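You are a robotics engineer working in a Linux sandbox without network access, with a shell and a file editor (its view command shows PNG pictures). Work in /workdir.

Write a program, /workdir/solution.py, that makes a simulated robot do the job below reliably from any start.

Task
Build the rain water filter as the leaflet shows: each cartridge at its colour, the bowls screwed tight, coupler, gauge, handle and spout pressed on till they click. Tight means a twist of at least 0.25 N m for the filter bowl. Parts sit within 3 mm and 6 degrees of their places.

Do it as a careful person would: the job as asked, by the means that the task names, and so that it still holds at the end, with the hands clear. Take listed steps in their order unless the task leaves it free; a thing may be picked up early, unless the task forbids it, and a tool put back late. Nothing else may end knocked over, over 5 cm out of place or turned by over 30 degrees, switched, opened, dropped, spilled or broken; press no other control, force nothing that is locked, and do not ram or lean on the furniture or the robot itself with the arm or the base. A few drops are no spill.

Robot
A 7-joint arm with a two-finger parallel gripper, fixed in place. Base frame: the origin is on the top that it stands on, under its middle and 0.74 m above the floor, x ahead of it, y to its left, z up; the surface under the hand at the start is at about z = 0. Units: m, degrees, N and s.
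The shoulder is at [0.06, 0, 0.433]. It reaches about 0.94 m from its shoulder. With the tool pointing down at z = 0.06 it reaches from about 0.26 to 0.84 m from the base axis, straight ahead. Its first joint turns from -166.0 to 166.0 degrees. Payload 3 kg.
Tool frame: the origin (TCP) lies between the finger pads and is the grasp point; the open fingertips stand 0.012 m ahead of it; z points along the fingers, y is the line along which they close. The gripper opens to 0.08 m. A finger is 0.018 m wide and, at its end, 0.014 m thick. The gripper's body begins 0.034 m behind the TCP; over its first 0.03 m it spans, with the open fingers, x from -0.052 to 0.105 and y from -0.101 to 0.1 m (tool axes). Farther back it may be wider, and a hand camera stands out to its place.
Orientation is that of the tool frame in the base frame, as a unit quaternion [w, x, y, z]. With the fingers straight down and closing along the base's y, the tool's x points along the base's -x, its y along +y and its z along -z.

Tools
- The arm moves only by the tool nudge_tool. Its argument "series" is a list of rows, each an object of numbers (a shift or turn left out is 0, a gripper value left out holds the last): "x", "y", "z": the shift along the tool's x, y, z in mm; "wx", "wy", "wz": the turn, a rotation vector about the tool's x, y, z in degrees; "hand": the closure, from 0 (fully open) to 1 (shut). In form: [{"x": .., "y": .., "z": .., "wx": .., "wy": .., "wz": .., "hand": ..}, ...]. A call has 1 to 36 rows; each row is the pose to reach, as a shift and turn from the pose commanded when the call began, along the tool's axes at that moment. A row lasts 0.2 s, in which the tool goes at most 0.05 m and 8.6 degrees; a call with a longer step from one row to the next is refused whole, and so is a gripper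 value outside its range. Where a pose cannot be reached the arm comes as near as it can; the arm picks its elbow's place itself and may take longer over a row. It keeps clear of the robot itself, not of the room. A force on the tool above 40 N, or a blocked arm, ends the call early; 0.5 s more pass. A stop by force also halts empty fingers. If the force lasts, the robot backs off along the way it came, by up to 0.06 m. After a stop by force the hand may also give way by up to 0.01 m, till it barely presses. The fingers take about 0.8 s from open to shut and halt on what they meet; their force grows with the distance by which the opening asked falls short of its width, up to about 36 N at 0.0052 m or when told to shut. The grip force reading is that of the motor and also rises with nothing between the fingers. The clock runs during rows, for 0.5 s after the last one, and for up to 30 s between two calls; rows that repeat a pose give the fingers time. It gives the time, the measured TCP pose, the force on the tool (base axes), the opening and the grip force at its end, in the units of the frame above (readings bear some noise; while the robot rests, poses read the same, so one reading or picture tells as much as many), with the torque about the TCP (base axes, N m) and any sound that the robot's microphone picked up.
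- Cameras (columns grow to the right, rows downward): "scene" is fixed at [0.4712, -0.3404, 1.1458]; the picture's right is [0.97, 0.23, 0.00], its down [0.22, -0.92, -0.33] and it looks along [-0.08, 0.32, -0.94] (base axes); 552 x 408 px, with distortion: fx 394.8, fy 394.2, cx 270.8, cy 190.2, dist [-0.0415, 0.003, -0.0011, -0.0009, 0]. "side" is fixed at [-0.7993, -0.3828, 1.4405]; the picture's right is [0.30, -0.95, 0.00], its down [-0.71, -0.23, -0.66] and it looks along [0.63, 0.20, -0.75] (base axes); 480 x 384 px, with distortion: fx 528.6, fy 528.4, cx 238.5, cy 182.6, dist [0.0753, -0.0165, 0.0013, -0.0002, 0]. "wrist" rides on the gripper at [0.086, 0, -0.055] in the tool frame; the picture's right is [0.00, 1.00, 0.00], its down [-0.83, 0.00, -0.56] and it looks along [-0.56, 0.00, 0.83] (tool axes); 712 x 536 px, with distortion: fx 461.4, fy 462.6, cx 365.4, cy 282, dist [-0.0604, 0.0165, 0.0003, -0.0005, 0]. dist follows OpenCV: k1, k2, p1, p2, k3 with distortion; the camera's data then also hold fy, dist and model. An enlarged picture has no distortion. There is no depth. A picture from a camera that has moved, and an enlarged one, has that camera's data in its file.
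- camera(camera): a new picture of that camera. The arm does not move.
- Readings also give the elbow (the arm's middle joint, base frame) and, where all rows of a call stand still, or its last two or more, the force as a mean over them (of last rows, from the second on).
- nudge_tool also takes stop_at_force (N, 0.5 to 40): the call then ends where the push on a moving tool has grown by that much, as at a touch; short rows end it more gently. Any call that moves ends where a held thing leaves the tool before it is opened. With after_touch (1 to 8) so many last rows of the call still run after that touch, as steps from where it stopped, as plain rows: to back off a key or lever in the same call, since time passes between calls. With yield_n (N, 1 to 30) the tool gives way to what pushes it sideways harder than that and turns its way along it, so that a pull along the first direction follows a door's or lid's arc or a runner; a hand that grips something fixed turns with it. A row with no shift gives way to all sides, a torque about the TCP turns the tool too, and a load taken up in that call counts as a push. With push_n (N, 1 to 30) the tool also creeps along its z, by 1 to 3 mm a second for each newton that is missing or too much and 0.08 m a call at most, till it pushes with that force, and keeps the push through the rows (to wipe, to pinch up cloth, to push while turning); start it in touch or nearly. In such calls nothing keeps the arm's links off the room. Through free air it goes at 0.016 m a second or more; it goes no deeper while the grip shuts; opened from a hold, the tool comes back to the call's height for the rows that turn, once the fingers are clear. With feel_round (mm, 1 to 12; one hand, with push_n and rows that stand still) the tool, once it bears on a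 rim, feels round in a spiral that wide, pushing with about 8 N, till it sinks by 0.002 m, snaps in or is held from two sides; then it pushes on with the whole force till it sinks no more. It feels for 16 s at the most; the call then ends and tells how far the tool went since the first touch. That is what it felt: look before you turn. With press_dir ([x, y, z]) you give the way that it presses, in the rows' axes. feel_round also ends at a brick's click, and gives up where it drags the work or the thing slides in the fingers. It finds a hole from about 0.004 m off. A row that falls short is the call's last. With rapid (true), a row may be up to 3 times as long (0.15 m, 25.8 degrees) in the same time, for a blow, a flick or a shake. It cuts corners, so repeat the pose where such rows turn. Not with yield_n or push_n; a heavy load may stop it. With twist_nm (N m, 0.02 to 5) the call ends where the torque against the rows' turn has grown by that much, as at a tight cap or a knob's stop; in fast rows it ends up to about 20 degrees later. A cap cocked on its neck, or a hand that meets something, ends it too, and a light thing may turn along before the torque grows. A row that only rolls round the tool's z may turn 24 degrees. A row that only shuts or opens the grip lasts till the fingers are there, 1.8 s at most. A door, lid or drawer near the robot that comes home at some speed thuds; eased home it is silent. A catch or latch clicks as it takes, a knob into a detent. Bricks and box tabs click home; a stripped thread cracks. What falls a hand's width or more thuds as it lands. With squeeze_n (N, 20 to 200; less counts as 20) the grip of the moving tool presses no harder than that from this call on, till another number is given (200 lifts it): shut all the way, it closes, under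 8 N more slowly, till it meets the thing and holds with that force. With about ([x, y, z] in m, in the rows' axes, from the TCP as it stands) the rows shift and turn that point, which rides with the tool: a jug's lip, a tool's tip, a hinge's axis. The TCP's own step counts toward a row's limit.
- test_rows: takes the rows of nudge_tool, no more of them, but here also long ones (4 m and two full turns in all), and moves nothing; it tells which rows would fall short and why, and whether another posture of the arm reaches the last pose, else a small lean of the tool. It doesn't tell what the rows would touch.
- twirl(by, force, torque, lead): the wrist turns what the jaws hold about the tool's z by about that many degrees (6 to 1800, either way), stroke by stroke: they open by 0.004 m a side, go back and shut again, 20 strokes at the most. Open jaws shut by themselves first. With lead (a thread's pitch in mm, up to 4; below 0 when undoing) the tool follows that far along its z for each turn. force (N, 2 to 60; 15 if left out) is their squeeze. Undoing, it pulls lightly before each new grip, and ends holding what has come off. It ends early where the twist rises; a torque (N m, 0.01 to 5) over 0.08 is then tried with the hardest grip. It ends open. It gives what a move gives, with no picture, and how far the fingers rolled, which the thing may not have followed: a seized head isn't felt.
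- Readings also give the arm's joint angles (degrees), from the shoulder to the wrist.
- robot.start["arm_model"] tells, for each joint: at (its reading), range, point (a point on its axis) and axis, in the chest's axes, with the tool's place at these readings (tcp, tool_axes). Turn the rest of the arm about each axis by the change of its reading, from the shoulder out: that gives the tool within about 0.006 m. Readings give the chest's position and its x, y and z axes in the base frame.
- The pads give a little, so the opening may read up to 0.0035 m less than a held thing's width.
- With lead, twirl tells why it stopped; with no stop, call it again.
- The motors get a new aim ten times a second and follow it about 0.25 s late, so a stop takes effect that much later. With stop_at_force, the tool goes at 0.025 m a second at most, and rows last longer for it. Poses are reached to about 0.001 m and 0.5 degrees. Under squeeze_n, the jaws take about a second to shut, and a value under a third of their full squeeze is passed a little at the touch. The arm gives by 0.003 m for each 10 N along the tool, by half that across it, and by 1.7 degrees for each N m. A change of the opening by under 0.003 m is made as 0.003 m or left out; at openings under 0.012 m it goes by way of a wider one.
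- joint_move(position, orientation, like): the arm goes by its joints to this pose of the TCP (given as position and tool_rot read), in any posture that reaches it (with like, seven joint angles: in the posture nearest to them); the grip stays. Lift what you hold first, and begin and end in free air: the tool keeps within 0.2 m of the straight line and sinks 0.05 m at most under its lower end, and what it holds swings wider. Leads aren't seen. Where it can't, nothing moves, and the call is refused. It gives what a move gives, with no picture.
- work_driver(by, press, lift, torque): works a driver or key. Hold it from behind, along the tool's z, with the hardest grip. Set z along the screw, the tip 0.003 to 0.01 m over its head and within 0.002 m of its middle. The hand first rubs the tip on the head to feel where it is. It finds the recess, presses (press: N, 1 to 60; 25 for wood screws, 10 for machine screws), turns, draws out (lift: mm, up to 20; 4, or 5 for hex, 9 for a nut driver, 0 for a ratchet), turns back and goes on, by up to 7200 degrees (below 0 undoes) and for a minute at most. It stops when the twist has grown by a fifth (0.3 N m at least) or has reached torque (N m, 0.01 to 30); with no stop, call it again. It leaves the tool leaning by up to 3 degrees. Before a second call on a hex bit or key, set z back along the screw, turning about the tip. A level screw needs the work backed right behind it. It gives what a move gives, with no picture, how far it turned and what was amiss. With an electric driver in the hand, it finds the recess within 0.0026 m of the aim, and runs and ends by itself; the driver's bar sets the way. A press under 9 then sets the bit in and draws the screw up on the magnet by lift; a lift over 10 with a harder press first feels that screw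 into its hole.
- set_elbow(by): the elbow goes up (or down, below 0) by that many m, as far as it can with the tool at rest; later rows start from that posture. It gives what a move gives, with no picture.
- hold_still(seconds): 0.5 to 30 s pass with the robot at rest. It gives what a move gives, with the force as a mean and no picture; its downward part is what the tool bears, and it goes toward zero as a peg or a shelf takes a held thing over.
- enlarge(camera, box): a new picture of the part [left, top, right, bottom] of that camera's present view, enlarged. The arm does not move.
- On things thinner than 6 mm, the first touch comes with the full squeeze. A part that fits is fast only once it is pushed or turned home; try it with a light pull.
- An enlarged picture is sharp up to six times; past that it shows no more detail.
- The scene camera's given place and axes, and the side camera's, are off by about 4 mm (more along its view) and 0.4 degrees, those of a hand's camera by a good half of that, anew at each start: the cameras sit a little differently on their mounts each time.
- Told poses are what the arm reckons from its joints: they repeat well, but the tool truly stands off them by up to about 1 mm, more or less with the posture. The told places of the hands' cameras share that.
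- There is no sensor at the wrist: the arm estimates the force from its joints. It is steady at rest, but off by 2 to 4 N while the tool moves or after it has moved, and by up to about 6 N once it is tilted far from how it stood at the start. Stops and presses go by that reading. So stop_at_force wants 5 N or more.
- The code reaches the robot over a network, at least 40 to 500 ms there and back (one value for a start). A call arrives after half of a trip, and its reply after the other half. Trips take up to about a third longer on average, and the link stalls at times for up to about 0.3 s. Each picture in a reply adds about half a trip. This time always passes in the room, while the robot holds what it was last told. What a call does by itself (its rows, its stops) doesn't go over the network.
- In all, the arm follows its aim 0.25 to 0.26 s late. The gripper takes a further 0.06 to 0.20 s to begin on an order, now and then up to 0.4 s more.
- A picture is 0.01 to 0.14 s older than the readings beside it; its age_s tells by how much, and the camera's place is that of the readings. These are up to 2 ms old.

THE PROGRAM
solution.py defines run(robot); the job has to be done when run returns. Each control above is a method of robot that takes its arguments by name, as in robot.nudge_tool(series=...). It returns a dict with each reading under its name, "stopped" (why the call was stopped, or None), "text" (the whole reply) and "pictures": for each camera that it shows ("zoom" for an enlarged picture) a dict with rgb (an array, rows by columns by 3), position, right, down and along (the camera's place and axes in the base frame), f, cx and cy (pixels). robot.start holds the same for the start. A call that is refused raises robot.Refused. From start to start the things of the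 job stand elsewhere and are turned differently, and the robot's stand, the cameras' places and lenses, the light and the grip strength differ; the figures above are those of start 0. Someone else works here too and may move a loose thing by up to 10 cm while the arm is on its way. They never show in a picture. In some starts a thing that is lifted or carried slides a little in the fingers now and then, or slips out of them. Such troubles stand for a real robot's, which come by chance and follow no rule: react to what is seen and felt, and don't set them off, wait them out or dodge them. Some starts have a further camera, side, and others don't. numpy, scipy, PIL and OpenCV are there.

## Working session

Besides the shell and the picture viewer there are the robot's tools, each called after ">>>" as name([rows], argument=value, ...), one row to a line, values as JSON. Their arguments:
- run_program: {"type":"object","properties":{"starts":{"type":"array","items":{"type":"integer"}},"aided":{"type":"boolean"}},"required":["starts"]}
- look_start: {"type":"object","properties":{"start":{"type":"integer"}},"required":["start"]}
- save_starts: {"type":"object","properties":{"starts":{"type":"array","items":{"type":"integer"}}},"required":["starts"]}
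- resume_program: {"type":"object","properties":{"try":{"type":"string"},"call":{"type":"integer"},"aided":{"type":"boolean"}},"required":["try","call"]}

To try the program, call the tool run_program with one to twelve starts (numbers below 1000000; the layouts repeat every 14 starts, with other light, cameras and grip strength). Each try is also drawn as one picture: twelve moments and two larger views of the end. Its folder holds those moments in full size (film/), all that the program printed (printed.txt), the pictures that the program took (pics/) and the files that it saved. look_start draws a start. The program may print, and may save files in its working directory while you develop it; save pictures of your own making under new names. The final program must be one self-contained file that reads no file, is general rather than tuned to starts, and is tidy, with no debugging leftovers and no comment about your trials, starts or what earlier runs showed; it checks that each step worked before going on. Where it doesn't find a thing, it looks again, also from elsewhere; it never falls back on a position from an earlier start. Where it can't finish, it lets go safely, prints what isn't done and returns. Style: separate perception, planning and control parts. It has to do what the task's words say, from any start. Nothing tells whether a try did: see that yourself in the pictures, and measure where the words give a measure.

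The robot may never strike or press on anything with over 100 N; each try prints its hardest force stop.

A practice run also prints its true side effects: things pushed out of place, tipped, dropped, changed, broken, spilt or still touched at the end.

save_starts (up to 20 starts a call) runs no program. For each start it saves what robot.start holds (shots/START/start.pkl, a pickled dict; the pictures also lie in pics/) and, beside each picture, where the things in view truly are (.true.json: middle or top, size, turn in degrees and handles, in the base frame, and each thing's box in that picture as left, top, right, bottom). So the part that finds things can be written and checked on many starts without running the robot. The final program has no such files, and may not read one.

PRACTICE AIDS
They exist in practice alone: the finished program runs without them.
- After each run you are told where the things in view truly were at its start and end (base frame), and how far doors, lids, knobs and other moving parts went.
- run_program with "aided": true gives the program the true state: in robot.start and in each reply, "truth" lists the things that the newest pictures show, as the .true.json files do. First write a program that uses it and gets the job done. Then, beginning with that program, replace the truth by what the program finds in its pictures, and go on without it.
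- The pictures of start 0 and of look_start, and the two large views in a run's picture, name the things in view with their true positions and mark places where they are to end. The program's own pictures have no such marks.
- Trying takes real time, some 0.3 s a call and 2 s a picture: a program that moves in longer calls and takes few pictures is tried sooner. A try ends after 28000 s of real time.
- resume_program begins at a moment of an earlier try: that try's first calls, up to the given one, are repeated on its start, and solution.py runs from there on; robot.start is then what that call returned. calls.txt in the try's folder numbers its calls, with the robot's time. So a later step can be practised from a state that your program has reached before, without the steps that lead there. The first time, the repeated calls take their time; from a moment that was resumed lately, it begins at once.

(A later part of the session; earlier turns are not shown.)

>>> run_program(starts=[45,48,53,54,42,44])

```text
start 45: the program ran to its end; ended at 2756 s after 1137 calls; force stops 3, the hardest at 57 N; side effects: none; picture: runs/037_start45/film.png
truly, at the start (base frame, m): bowl seal middle [0.347, 0.209, 0.018], turned -92.0 degrees; mesh cartridge middle [0.306, 0.388, 0.045], turned 124.0 degrees; cartridge plug middle [0.237, -0.136, 0.014], turned 172.0 degrees; bowl seal middle [0.344, 0.114, 0.018], turned -92.0 degrees; sediment cartridge middle [0.303, 0.494, 0.045], turned -170.0 degrees; cartridge plug middle [0.407, -0.221, 0.014], turned -176.0 degrees; bowl seal middle [0.341, 0.019, 0.018], turned -92.0 degrees; carbon cartridge middle [0.136, 0.398, 0.045], turned 122.0 degrees; cartridge plug middle [0.363, -0.344, 0.014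], turned -120.0 degrees; inlet strainer middle [0.318, -0.068, 0.014], turned 28.0 degrees; filter bowl middle [-0.034, 0.501, 0.029], turned 101.0 degrees; filter bowl middle [0.206, 0.481, 0.065], turned -69.0 degrees; filter bowl middle [0.251, 0.637, 0.029], turned 51.0 degrees; hose coupler middle [0.231, -0.242, 0.062], turned -111.0 degrees; pressure gauge middle [0.151, -0.279, 0.028], turned -111.0 degrees; tap handle middle [0.13, -0.337, 0.041], turned -111.0 degrees
truly, at the end (base frame, m): bowl seal middle [0.214, 0.121, 0.042], turned -45.0 degrees; mesh cartridge middle [0.215, 0.215, 0.103], turned 168.0 degrees; cartridge plug middle [0.215, 0.214, 0.152], turned -104.0 degrees; bowl seal middle [0.214, 0.024, 0.042], turned -155.0 degrees; sediment cartridge middle [0.214, 0.12, 0.103], turned 180.0 degrees; cartridge plug middle [0.214, 0.12, 0.152], turned -119.0 degrees; bowl seal middle [0.214, 0.215, 0.042], turned 119.0 degrees; carbon cartridge middle [0.214, 0.025, 0.103], turned -33.0 degrees; cartridge plug middle [0.215, 0.024, 0.156], turned -122.0 degrees; inlet strainer middle [0.243, 0.299, 0.076], turned 82.0 degrees; filter bowl middle [0.215, 0.12, 0.11], turned -138.0 degrees; filter bowl middle [0.215, 0.025, 0.11], turned 32.0 degrees; filter bowl middle [0.215, 0.215, 0.11], turned -122.0 degrees; hose coupler middle [0.243, 0.3, 0.087], turned -52.0 degrees; pressure gauge middle [0.187, 0.3, 0.061], turned -90.0 degrees; tap handle middle [0.245, -0.048, 0.068], turned -90.0 degrees
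seal 3: it has slipped out of the fingers
seal 3: it has shifted in the fingers
seal 1: it has slipped out of the fingers
plug 3: it does not go in
plug 3: it does not go in
plug 3: it does not go in
plug 3: it does not go in
plug 3: it does not go in
plug 2: it does not go in
coupler: it has slipped out of the fingers
spout: it lies otherwise than it seemed
The filter is built.

start 48: the program ran to its end; ended at 2532 s after 996 calls; force stops 1, the hardest at 42 N; side effects: none; picture: runs/037_start48/film.png
truly, at the start (base frame, m): bowl seal middle [0.562, 0.024, 0.018], turned -133.0 degrees; mesh cartridge middle [0.625, 0.231, 0.045], turned -170.0 degrees; cartridge plug middle [0.181, -0.069, 0.014], turned 37.0 degrees; bowl seal middle [0.497, -0.045, 0.018], turned -133.0 degrees; sediment cartridge middle [0.665, 0.082, 0.045], turned -135.0 degrees; cartridge plug middle [0.19, 0.04, 0.014], turned 16.0 degrees; bowl seal middle [0.432, -0.115, 0.018], turned -133.0 degrees; carbon cartridge middle [0.449, 0.361, 0.045], turned 93.0 degrees; cartridge plug middle [0.24, -0.124, 0.014], turned -30.0 degrees; inlet strainer middle [0.264, -0.221, 0.01], turned 169.0 degrees; filter bowl middle [0.698, 0.402, 0.029], turned -143.0 degrees; filter bowl middle [0.811, 0.355, 0.029], turned 74.0 degrees; filter bowl middle [0.769, 0.193, 0.029], turned 158.0 degrees; hose coupler middle [0.187, -0.246, 0.062], turned -144.0 degrees; pressure gauge middle [0.1, -0.232, 0.028], turned -144.0 degrees; tap handle middle [0.05, -0.269, 0.041], turned -144.0 degrees
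truly, at the end (base frame, m): bowl seal middle [0.447, 0.142, 0.042], turned -43.0 degrees; mesh cartridge middle [0.446, 0.141, 0.103], turned -60.0 degrees; cartridge plug middle [0.446, 0.142, 0.153], turned 72.0 degrees; bowl seal middle [0.378, 0.075, 0.042], turned 96.0 degrees; sediment cartridge middle [0.378, 0.074, 0.103], turned -88.0 degrees; cartridge plug middle [0.311, 0.008, 0.152], turned 166.0 degrees; bowl seal middle [0.31, 0.007, 0.042], turned 35.0 degrees; carbon cartridge middle [0.311, 0.008, 0.103], turned 49.0 degrees; cartridge plug middle [0.379, 0.074, 0.152], turned 144.0 degrees; filter bowl middle [0.378, 0.074, 0.11], turned -168.0 degrees; filter bowl middle [0.445, 0.142, 0.11], turned 171.0 degrees; filter bowl middle [0.311, 0.007, 0.11], turned 133.0 degrees; hose coupler middle [0.525, 0.182, 0.087], turned -92.0 degrees; pressure gauge middle [0.486, 0.221, 0.061], turned -136.0 degrees; tap handle middle [0.281, -0.066, 0.068], turned -135.0 degrees; swan neck spout middle [0.212, -0.017, 0.123], turned -135.0 degrees
plug 2: the hand cannot get at it
plug 2: the hand cannot get at it
The filter is built.

start 53: the program ran to its end; ended at 858 s after 439 calls; force stops 0; side effects: none; picture: runs/037_start53/film.png
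truly, at the start (base frame, m): bowl seal middle [0.598, 0.113, 0.018], turned -133.0 degrees; mesh cartridge middle [0.678, 0.21, 0.045], turned 88.0 degrees; cartridge plug middle [0.319, -0.26, 0.014], turned 119.0 degrees; bowl seal middle [0.533, 0.043, 0.018], turned -133.0 degrees; sediment cartridge middle [0.724, 0.343, 0.045], turned -31.0 degrees; cartridge plug middle [0.227, -0.035, 0.014], turned -122.0 degrees; bowl seal middle [0.469, -0.026, 0.018], turned -133.0 degrees; carbon cartridge middle [0.609, 0.38, 0.045], turned 42.0 degrees; cartridge plug middle [0.26, 0.122, 0.014], turned -76.0 degrees; inlet strainer middle [0.424, -0.194, 0.014], turned 100.0 degrees; filter bowl middle [0.55, 0.475, 0.029], turned 154.0 degrees; filter bowl middle [0.798, 0.412, 0.029], turned -45.0 degrees; filter bowl middle [0.864, 0.273, 0.029], turned 77.0 degrees; hose coupler middle [0.294, -0.127, 0.062], turned -111.0 degrees; pressure gauge middle [0.214, -0.163, 0.028], turned -111.0 degrees; tap handle middle [0.192, -0.221, 0.041], turned -111.0 degrees
truly, at the end (base frame, m): bowl seal middle [0.517, 0.213, 0.042], turned 40.0 degrees; mesh cartridge middle [0.516, 0.212, 0.103], turned -30.0 degrees; cartridge plug middle [0.218, -0.292, 0.013], turned 60.0 degrees; bowl seal middle [0.45, 0.146, 0.042], turned 14.0 degrees; sediment cartridge middle [0.448, 0.145, 0.103], turned 69.0 degrees; cartridge plug middle [0.448, 0.144, 0.152], turned -139.0 degrees; bowl seal middle [0.382, 0.078, 0.042], turned 8.0 degrees; carbon cartridge middle [0.381, 0.078, 0.103], turned -156.0 degrees; cartridge plug middle [0.382, 0.078, 0.152], turned -14.0 degrees; inlet strainer middle [0.424, -0.194, 0.014], turned 100.0 degrees; filter bowl middle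 [0.55, 0.475, 0.029], turned 154.0 degrees; filter bowl middle [0.798, 0.412, 0.029], turned -45.0 degrees; filter bowl middle [0.864, 0.273, 0.029], turned 77.0 degrees; hose coupler middle [0.294, -0.127, 0.062], turned -111.0 degrees; pressure gauge middle [0.214, -0.163, 0.028], turned -111.0 degrees; tap handle middle [0.192, -0.221, 0.041], turned -111.0 degrees
clearing: it lies otherwise than it seemed
cartridge 3: it has shifted in the fingers
plug 1: it lies otherwise than it seemed
plug 1: it lies otherwise than it seemed
plug 1: it has slipped out of the fingers
plug 1: the hand cannot get at it
plug 1: the hand cannot get at it
plug 1: the hand cannot get at it
plug 1: the hand cannot get at it
plug 1: the hand cannot get at it
plug 1: the hand cannot get at it
plug 1: the hand cannot get at it
plug 1: the hand cannot get at it
plug 1: the hand cannot get at it
Not done: plug 1, bowl 1, bowl 2, bowl 3, strainer, coupler, gauge, spout, handle

start 54: the program ran to its end; ended at 931 s after 386 calls; force stops 0; side effects: none; picture: runs/037_start54/film.png
truly, at the start (base frame, m): bowl seal middle [0.526, 0.025, 0.018], turned -133.0 degrees; mesh cartridge middle [0.671, 0.273, 0.045], turned -76.0 degrees; cartridge plug middle [0.297, -0.154, 0.014], turned 68.0 degrees; bowl seal middle [0.462, -0.045, 0.018], turned -133.0 degrees; sediment cartridge middle [0.672, 0.164, 0.045], turned 163.0 degrees; cartridge plug middle [0.263, 0.098, 0.014], turned 125.0 degrees; bowl seal middle [0.398, -0.115, 0.018], turned -133.0 degrees; carbon cartridge middle [0.535, 0.329, 0.045], turned -47.0 degrees; cartridge plug middle [0.168, -0.072, 0.014], turned -92.0 degrees; inlet strainer middle [0.211, -0.322, 0.014], turned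 118.0 degrees; filter bowl middle [0.607, 0.469, 0.029], turned 148.0 degrees; filter bowl middle [0.781, 0.413, 0.029], turned -53.0 degrees; filter bowl middle [0.829, 0.252, 0.029], turned -159.0 degrees; hose coupler middle [0.222, -0.201, 0.062], turned -135.0 degrees; pressure gauge middle [0.134, -0.201, 0.028], turned -135.0 degrees; tap handle middle [0.091, -0.245, 0.041], turned -135.0 degrees
truly, at the end (base frame, m): bowl seal middle [0.446, 0.142, 0.042], turned -173.0 degrees; mesh cartridge middle [0.445, 0.142, 0.103], turned 149.0 degrees; cartridge plug middle [0.378, 0.074, 0.152], turned 116.0 degrees; bowl seal middle [0.378, 0.074, 0.042], turned -38.0 degrees; sediment cartridge middle [0.378, 0.074, 0.103], turned -30.0 degrees; cartridge plug middle [0.312, 0.008, 0.152], turned 49.0 degrees; bowl seal middle [0.31, 0.007, 0.042], turned -163.0 degrees; carbon cartridge middle [0.311, 0.007, 0.103], turned -42.0 degrees; cartridge plug middle [0.168, -0.072, 0.014], turned -92.0 degrees; inlet strainer middle [0.211, -0.322, 0.014], turned 118.0 degrees; filter bowl middle [0.607, 0.469, 0.029], turned 148.0 degrees; filter bowl middle [0.781, 0.413, 0.029], turned -53.0 degrees; filter bowl middle [0.829, 0.252, 0.029], turned -159.0 degrees; hose coupler middle [0.222, -0.201, 0.062], turned -135.0 degrees; pressure gauge middle [0.134, -0.201, 0.028], turned -135.0 degrees; tap handle middle [0.091, -0.245, 0.041], turned -135.0 degrees
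cartridge 1: it is not where it was
plug 1: the hand cannot get at it
plug 1: the hand cannot get at it
plug 1: the hand cannot get at it
plug 1: the hand cannot get at it
plug 1: the hand cannot get at it
plug 1: the hand cannot get at it
plug 1: the hand cannot get at it
plug 1: the hand cannot get at it
plug 1: the hand cannot get at it
plug 1: the hand cannot get at it
plug 1: the hand cannot get at it
plug 1: the hand cannot get at it
Not done: plug 1, bowl 1, bowl 2, bowl 3, strainer, coupler, gauge, spout, handle

start 42: the program ran to its end; ended at 1928 s after 900 calls; force stops 0; side effects: none; picture: runs/037_start42/film.png
truly, at the start (base frame, m): bowl seal middle [0.58, 0.041, 0.018], turned -145.0 degrees; mesh cartridge middle [0.751, 0.2, 0.045], turned -179.0 degrees; cartridge plug middle [0.172, 0.025, 0.014], turned -131.0 degrees; bowl seal middle [0.502, -0.014, 0.018], turned -145.0 degrees; sediment cartridge middle [0.682, 0.086, 0.045], turned -41.0 degrees; cartridge plug middle [0.335, -0.185, 0.014], turned -76.0 degrees; bowl seal middle [0.424, -0.068, 0.018], turned -145.0 degrees; carbon cartridge middle [0.525, 0.295, 0.045], turned -40.0 degrees; cartridge plug middle [0.15, -0.371, 0.014], turned -161.0 degrees; filter bowl middle [0.616, 0.222, 0.065], turned -173.0 degrees; filter bowl middle [0.732, 0.352, 0.029], turned -59.0 degrees; filter bowl middle [0.881, 0.241, 0.029], turned -100.0 degrees; hose coupler middle [0.22, -0.177, 0.062], turned -131.0 degrees; pressure gauge middle [0.133, -0.183, 0.028], turned -131.0 degrees; tap handle middle [0.092, -0.23, 0.041], turned -131.0 degrees; swan neck spout middle [0.12, -0.293, 0.085], turned -41.0 degrees
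truly, at the end (base frame, m): bowl seal middle [0.445, 0.141, 0.042], turned -3.0 degrees; mesh cartridge middle [0.446, 0.142, 0.103], turned -122.0 degrees; cartridge plug middle [0.311, 0.006, 0.152], turned 164.0 degrees; bowl seal middle [0.378, 0.074, 0.042], turned 17.0 degrees; sediment cartridge middle [0.378, 0.074, 0.103], turned -29.0 degrees; cartridge plug middle [0.377, 0.074, 0.152], turned -48.0 degrees; bowl seal middle [0.31, 0.007, 0.042], turned -3.0 degrees; carbon cartridge middle [0.311, 0.006, 0.103], turned -130.0 degrees; cartridge plug middle [0.446, 0.142, 0.152], turned -162.0 degrees; filter bowl middle [0.311, 0.007, 0.11], turned -34.0 degrees; filter bowl middle [0.378, 0.074, 0.11], turned -179.0 degrees; filter bowl middle [0.445, 0.141, 0.11], turned 162.0 degrees; hose coupler middle [0.525, 0.182, 0.087], turned -62.0 degrees; pressure gauge middle [0.486, 0.221, 0.061], turned -135.0 degrees; tap handle middle [0.281, -0.066, 0.068], turned -134.0 degrees; swan neck spout middle [0.212, -0.017, 0.123], turned -135.0 degrees
seal 1: it has slipped out of the fingers
bowl 1: something is in the way
gauge: it is not where it was
The filter is built.

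start 44: the program ran to its end; ended at 3172 s after 1679 calls; force stops 0; side effects: none; picture: runs/037_start44/film.png
truly, at the start (base frame, m): bowl seal middle [0.364, 0.267, 0.018], turned -100.0 degrees; mesh cartridge middle [0.254, 0.526, 0.045], turned -7.0 degrees; cartridge plug middle [0.141, -0.165, 0.014], turned -84.0 degrees; bowl seal middle [0.348, 0.173, 0.018], turned -100.0 degrees; sediment cartridge middle [0.321, 0.373, 0.045], turned 5.0 degrees; cartridge plug middle [0.408, -0.076, 0.014], turned 98.0 degrees; bowl seal middle [0.332, 0.08, 0.018], turned -100.0 degrees; carbon cartridge middle [0.026, 0.282, 0.045], turned -175.0 degrees; cartridge plug middle [0.059, -0.336, 0.029], turned -97.0 degrees; inlet strainer middle [0.4, -0.227, 0.014], turned 30.0 degrees; filter bowl middle [-0.033, 0.404, 0.029], turned -8.0 degrees; filter bowl middle [0.089, 0.565, 0.029], turned 86.0 degrees; filter bowl middle [0.346, 0.571, 0.029], turned 78.0 degrees; hose coupler middle [0.197, -0.228, 0.062], turned -97.0 degrees; pressure gauge middle [0.128, -0.282, 0.028], turned -97.0 degrees; tap handle middle [0.12, -0.343, 0.041], turned -97.0 degrees
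truly, at the end (base frame, m): bowl seal middle [0.332, 0.345, 0.03], turned 1.0 degrees; mesh cartridge middle [0.254, 0.526, 0.045], turned -7.0 degrees; cartridge plug middle [0.237, -0.157, 0.014], turned -85.0 degrees; bowl seal middle [0.214, 0.121, 0.042], turned -67.0 degrees; sediment cartridge middle [0.32, 0.373, 0.045], turned 4.0 degrees; cartridge plug middle [0.408, -0.076, 0.014], turned 98.0 degrees; bowl seal middle [0.214, 0.025, 0.042], turned 20.0 degrees; carbon cartridge middle [0.026, 0.282, 0.045], turned -175.0 degrees; cartridge plug middle [0.059, -0.336, 0.029], turned -97.0 degrees; inlet strainer middle [0.4, -0.227, 0.014], turned 30.0 degrees; filter bowl middle [-0.033, 0.404, 0.029], turned -8.0 degrees; filter bowl middle [0.089, 0.565, 0.029], turned 86.0 degrees; filter bowl middle [0.346, 0.571, 0.029], turned 78.0 degrees; hose coupler middle [0.36, -0.4, 0.037], turned -81.0 degrees; pressure gauge middle [0.128, -0.282, 0.028], turned -97.0 degrees; tap handle middle [0.12, -0.343, 0.041], turned -97.0 degrees
seal 1: it has slipped out of the fingers
seal 1: it is not to be found
seal 1: it is not to be found
seal 1: it is not to be found
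seal 1: it is not to be found
seal 1: it is not to be found
seal 1: it is not to be found
seal 1: it is not to be found
seal 1: it is not to be found
seal 1: it is not to be found
seal 1: it is not to be found
seal 1: it is not to be found
Not done: seal 1, cartridge 1, cartridge 2, cartridge 3, plug 1, plug 2, plug 3, bowl 1, bowl 2, bowl 3, strainer, coupler, gauge, spout, handle
```

```bash
cd /workdir; ls; wc -l src/*; ls runs | tail -20
```

```text
dev
pics
runs
shots
solution.py
src
start0
   220 src/a_geometry.py
   224 src/b_solids.py
   203 src/c_kit.py
   115 src/d_view.py
   136 src/e_fit.py
   184 src/f_find.py
   304 src/g_scene.py
   525 src/h_plan.py
   145 src/i_hand.py
   350 src/j_work.py
   332 src/k_job.py
  2738 total
034_start28
035_start31
036_start42
036_start43
036_start44
036_start45
036_start46
036_start48
036_start49
036_start50
036_start51
036_start52
036_start53
036_start54
037_start42
037_start44
037_start45
037_start48
037_start53
037_start54
```

```bash
cd /workdir; cat src/k_job.py
```

```text
class Job(Worker):
    """Surveys the table, and builds the parts in as the leaflet orders."""

    TRIES = 12  # setbacks that one seat may have
    SEEN_HOME = 0.004  # a part that is seen to sit higher than this is not home

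    def __init__(self, robot):
        super().__init__(robot)
        self.labels = {}  # the shade of the colour label at each cartridge's seat
        self.begun, self.built = {}, {}  # the parts that are in their seats, and those that are known to be home
        self.felt = set()  # the seats at which the part was felt or heard to go home
        self.setbacks = collections.Counter()

    def sweep(self, radius=0.5, height=0.78, bearings=(-105, -70, -35, 0, 35, 70, 105)):
        """Views straight down from high up, all round the robot's front."""
        views = []
        for angle in sorted(bearings, reverse=self.hand.q[0] > 0):
            out = heading(angle)
            camera = Pose(self.arm.shoulder * (1, 1, 0) + radius * out + height * Z, np.column_stack([np.cross(out, Z), -out, -Z]))
            posture, cost = self.planner().best_posture([camera @ CAMERA.inverse()])
            with contextlib.suppress(Setback):
                if cost < 2.0:
                    self.go(posture)
                    views.append(self.look())
        return views

    def views_of(self, points, distance):
        """Views of some points, each from another side."""
        views = []
        for point in points:
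            view = self.look_at(point, distance, [view.pose for view in views])
            views += [view] if view else []
        return views

    def survey(self):
        self.hand.call("nudge_tool", series=self.hand.rows(self.hand.way([self.hand.tool.shifted(0.12 * Z)], 0.03)))
        views = self.sweep()
        self.cast = colour_cast(views)
        for view in views:
            view.adjust(self.mount, self.cast)
        if not self.scene.find_furniture(views):
            views += self.sweep(0.42, 0.7, (-120, -85, -50, -15, 15, 50, 85, 120))
            if not self.scene.find_furniture(views):
                raise Setback("the manifold, the rack, the block of fittings or the leaflet is not to be seen")
        near = self.views_of([self.scene.manifold.pose((x, 0, DECK)) for x in (0.1, -0.1, 0.05, -0.05, 0.0)], 0.3)
        near += self.views_of([self.scene.of(HOLDER)[0].centre] * 2, 0.33)
        self.mount = self.scene.calibrate(near, views)
        self.labels = dict(zip(CARTRIDGE_SEATS, self.scene.label_shades(near)))
        self.scene.find_parts(views + near)
        self.search()

    def confirm(self):
        """Looks from near by at the parts that far views have left in doubt, and drops those that are not there."""
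        for part in [thing for thing in self.scene.things if thing.doubtful]:
            view = self.look_at(part.centre, 0.27, part.seen_from[-3:]) if part.doubtful else None
            part.seen_from += [view.pose] if view else []
            for thing in [thing for thing in self.scene.things if view and thing.doubtful]:
                if thing is part or (self.scene.in_sight(view.pose, thing) and view.pixel_size(thing.centre) < 0.0008):
                    self.scene.confirm(view, thing)

    def search_about(self, place, distances):
        views = []
        for distance in distances:
            view = self.look_at(place, distance, [view.pose for view in views]) if self.scene.missing() else None
            if view:
                views.append(view)
                self.scene.refresh(views)
        self.confirm()

    def search(self):
        """Looks for the parts that are missing: about where they were lost, then from high up, then place by place."""
        if self.surprised:
            self.surprised = False
            self.scene.refresh(self.sweep())
        self.confirm()
        while self.scene.lost_at:
            self.search_about(self.scene.lost_at.pop(), (0.36, 0.42))
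        if self.scene.missing():
            self.scene.refresh(self.sweep())
            self.confirm()
        places = np.array([self.arm.shoulder * (1, 1, 0) + radius * heading(angle)
                           for radius, step in ((0.25, 45), (0.5, 30), (0.75, 22)) for angle in range(-135, 136, step)])
        for place in places[self.scene.on_table(places, 0.0)]:
            self.search_about(place, (0.42,))

    def place_of(self, seat):
        place = self.scene.manifold.pose @ seat.pose
        return swivelled(SPOUT, place) if seat.kind is SPOUT else place

    def goal_of(self, seat):
        """The pose in which a part is let go at its seat."""
        return self.place_of(seat).shifted(Z * seat.proud)

    def locator(self, seat, pose):
        """What tells from views where a pose at a seat lies."""
        under = self.built[CARTRIDGE_SEATS[PLUG_SEATS.index(seat)]] if seat.kind is PLUG else self.scene.manifold
        return lambda views: self.scene.correction(views, under, pose.p, self.held) @ pose

    def part_for(self, seat):
        """The loose part for a seat: the cartridge of its colour, or else the one that is nearest."""
        if seat.kind in self.scene.missing() or self.surprised:
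            self.search()
        elif not self.held:
            self.confirm()
        loose = [thing for thing in self.scene.of(seat.kind) if not thing.fixed]
        if not loose or (seat.kind is CARTRIDGE and CARTRIDGE in self.scene.missing()):
            raise Setback("it is not to be found")
        if seat.kind is CARTRIDGE:
            seats = sorted((other for other in self.labels if other not in self.built), key=self.labels.get)
            return sorted(loose, key=lambda thing: thing.shade)[seats.index(seat)]
        if self.held in loose:
            return self.held
        loose.sort(key=lambda thing: np.linalg.norm(thing.centre - self.place_of(seat).p))
        return loose[self.setbacks[seat] // 3 % len(loose)]

    def set_aside(self):
        """Puts the held part on the table."""
        station = self.planner().put_down(self.grasp)
        if station is None:
            raise Setback("there is no way to put it down")
        self.put_down(station)

    def draw_out(self, part, seat):
        """Draws a small part that the hand cannot get at into the open; tells whether there was a way to."""
        for rake in [rake for rake in self.scene.of(COUPLER) if not rake.fixed and part.kind in (PLUG, STRAINER)]:
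            transfer = self.planner(part).raking(self.goal_of(seat), rake)
            if transfer:
                self.pick(rake, transfer.pick)
                self.rake(part, transfer.place)
                self.set_aside()
                return True
        return False

    def move_away(self, part, limit):
        """Moves a loose part to a free spot, if that costs less than a limit; tells whether it has."""
        transfer = self.planner(part).out_of_the_way(limit)
        if transfer:
            self.pick(part, transfer.pick)
            self.put_down(transfer.place)
        return transfer is not None

    def make_room(self, part, seat):
        """Moves away a loose part that keeps the hand from another; tells whether there was one."""
        near = [other for other in self.scene.things if other.kind in PARTS and not other.fixed and other is not part
                and np.linalg.norm(other.centre - part.centre) < 0.12 + other.kind.shape.size]
        return any(Planner(self.arm, self.scene, part, self.shunned, other).next_transfer(self.goal_of(seat))[0]
                   and self.move_away(other, 10.0)
                   for other in sorted(near, key=lambda other: np.linalg.norm(other.centre - part.centre)))

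    def hemmed_in(self):
        """The small parts that would be hard to get at by the time of their turn, each with a seat; the outer ones first."""
        found = []
        for seat, before in ((PLUG_SEATS[1], CARTRIDGE_SEATS), (STRAINER_SEAT, BOWL_SEATS)):
            later = self.scene.with_things([Thing(other.kind, self.place_of(other), True) for other in before])
            found += [(part, seat) for part in self.scene.of(seat.kind)
                      if Planner(self.arm, later, part).next_transfer(self.goal_of(seat))[1] > 5.0]
        return sorted(found, key=lambda pair: -np.linalg.norm((pair[0].centre - self.arm.shoulder)[:2]))

    def clear_pockets(self):
        """Moves the parts that are hemmed in to the open table, while the manifold is still bare."""
        moved = []
        for _ in range(8):
            if self.held:
                self.set_aside()
            self.search()
            found = [(part, seat) for part, seat in self.hemmed_in() if part not in moved]
            part = next((part for part, _ in found if self.move_away(part, 6.0)), None)
            moved.append(part)
            if part is None and not any(self.draw_out(*pair) for pair in found):
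                break

    def bring(self, seat):
        """Gets the part for a seat into the fingers, by way of the table if need be; returns the station at the seat."""
        goal = self.goal_of(seat)
        for _ in range(5):
            part = self.part_for(seat)
            if self.held:
                station = self.held is part and self.planner().reach([self.grasp], part.kind.alike(goal))
                if station and station.cost < 7 and self.strikes % 4 < 3:
                    return station
                self.set_aside()
                continue
            transfer, _ = self.planner(part).next_transfer(goal)
            if transfer:
                self.pick(part, transfer.pick)
                if np.linalg.norm(transfer.place.pose.p - goal.p) < 1e-6:
                    return transfer.place
                self.put_down(transfer.place)
            elif not (self.make_room(part, seat) or self.draw_out(part, seat)):
                part.doubtful = True
                del self.shunned[:len(self.shunned) // 2 + 1]
                raise Setback("the hand cannot get at it")
        raise Setback("it does not come upright")

    def is_home(self, seat):
        """Whether the part in a seat was felt or heard to go home, and is seen there. It is lost if no view shows it."""
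        part, place, views, heights = self.begun[seat], self.place_of(seat), [], []
        for attempt in range(3):
            view = self.look_at(part.centre, 0.22, [view.pose for view in views]) if attempt else self.look()
            views += [view] if view else []
            height = view and self.scene.height_at(view, part, place, seat.depth)
            heights += [] if height is None else [max(height, 0.0)]
            if heights and (min(heights) < self.SEEN_HOME or seat not in self.felt):
                break
        if not heights:
            self.felt.discard(seat)
            self.scene.lose(self.begun.pop(seat), part.centre)
            raise Setback("it is not at its seat")
        part.pose = place.shifted(Z * min(heights))
        return seat in self.felt and min(heights) < self.SEEN_HOME

    def set_in(self, seat):
        """Brings a part to its seat; tells whether that has made it fast, as far as the hand can feel or hear."""
        station = self.bring(seat)
        part, locate = self.held, self.locator(seat, self.goal_of(seat))
        try:
            if seat.kind is SEAL:
                self.hang_seal(station, locate)
                return False
            return self.insert(seat, station, locate) and seat.kind is not BOWL and (seat.clicks or not station.grasp.by_rim)
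        finally:
            if self.held is None and part in self.scene.things:
                part.pose, part.fixed, self.begun[seat] = self.goal_of(seat), True, part

    def make_fast(self, seat):
        """Presses or screws home the part that sits in a seat; tells whether the hand felt or heard it get there."""
        part, place = self.begun[seat], self.place_of(seat)
        planner = self.planner(part)
        if seat.kind is SEAL:
            station = planner.reach(SEAL_PRESSES, SEAL.alike(place))
        elif seat.kind is BOWL:
            station = planner.screwing(place)
        else:
            steep, poses = [grasp for grasp in grasps(part.kind) if grasp.pitch < 61], part.kind.alike(part.pose)
            station = planner.reach([grasp for grasp in steep if not grasp.by_rim], poses) or planner.reach(steep, poses)
        if station is None:
            raise Setback("the hand cannot get at it in its seat")
        locate = self.locator(seat, station.pose)
        self.shunned.append(station.posture)
        if seat.kind is SEAL:
            return self.press_seal(seat, station, locate)
        return self.screw(station, locate) if seat.kind is BOWL else self.press_again(seat, part, station, locate)

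    def note_seated(self):
        """Counts the loose parts that have come to sit in a seat of theirs as set in."""
        for seat, part in itertools.product(self.open_step(), self.scene.things):
            if part.kind is seat.kind and not part.fixed and part is not self.held and seat not in self.begun:
                place = self.place_of(seat)
                pose = part.kind.nearest(part.pose, place)
                off = pose.p - place.p
                if np.linalg.norm(off[:2]) < 0.005 and abs(off[2]) < seat.depth + 0.02 and pose.axis[2] > 0.98:
                    part.pose, part.fixed, self.begun[seat] = pose, True, part

    def build(self, seat):
        """Builds a part in at a seat. One that will not go home is taken out and set in anew."""
        if seat not in self.begun and (seat.kind in self.scene.missing() or self.surprised):
            self.search()
        self.note_seated()
        if seat in self.begun and seat not in self.felt and seat.kind is not SEAL and self.setbacks[seat] % 3 == 2:
            self.begun.pop(seat).fixed = False
        if seat not in self.begun and self.set_in(seat):
            self.felt.add(seat)
        if not self.is_home(seat):
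            if self.held:
                self.set_aside()
            if self.make_fast(seat):
                self.felt.add(seat)
            if not self.is_home(seat):
                raise Setback("it is not yet home")
        self.built[seat] = self.begun.pop(seat)
        self.built[seat].pose = self.place_of(seat)

    def open_seats(self):
        return [seat for step in LEAFLET for seat in step if seat not in self.built]

    def open_step(self):
        """The seats that are still open in the leaflet's first step that has any."""
        step = next(step for step in LEAFLET if any(seat not in self.built for seat in step))
        return [seat for seat in step if seat not in self.built]

    def next_seat(self):
        """The seat to do now: of the bosses, those near the robot first. One with many setbacks has to wait."""
        seats = self.open_step()
        if seats[0].kind in (SEAL, CARTRIDGE, PLUG, BOWL):
            seats.sort(key=lambda seat: np.linalg.norm((self.place_of(seat).p - self.arm.shoulder)[:2]))
        return min(seats, key=lambda seat: self.setbacks[seat] // 5)

    def attempt(self, name, action, *arguments):
        """Tries a step; after a setback the hand is back in free air."""
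        try:
            action(*arguments)
            return True
        except Setback as setback:
            print(f"{name}: {setback}")
            self.strikes += 1
            with contextlib.suppress(Setback):
                self.retreat()
                self.check_hold()
            return False

    def work(self):
        if not self.labels:
            if not any(self.attempt("survey", self.survey) for _ in range(3)):
                return
            any(self.attempt("clearing", self.clear_pockets) for _ in range(4))
        while self.open_seats():
            seat = self.next_seat()
            if self.attempt(seat.name, self.build, seat):
                self.shunned.clear()
            else:
                self.setbacks[seat] += 1
                if self.setbacks[seat] >= self.TRIES:
                    break

    def finish(self):
        """Puts down what is still held, leaves the hand clear, and tells what is not done."""
        for _ in range(3):
            if self.held:
                self.attempt("putting down", self.set_aside)
        if self.held:
            self.attempt("letting go", self.lay_down)
        self.attempt("withdrawing", self.retreat)
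        undone = [seat.name for seat in self.open_seats()]
        print("Not done: " + ", ".join(undone) if undone else "The filter is built.")


def run(robot):
    job = Job(robot)
    try:
        job.work()
    finally:
        job.finish()
```

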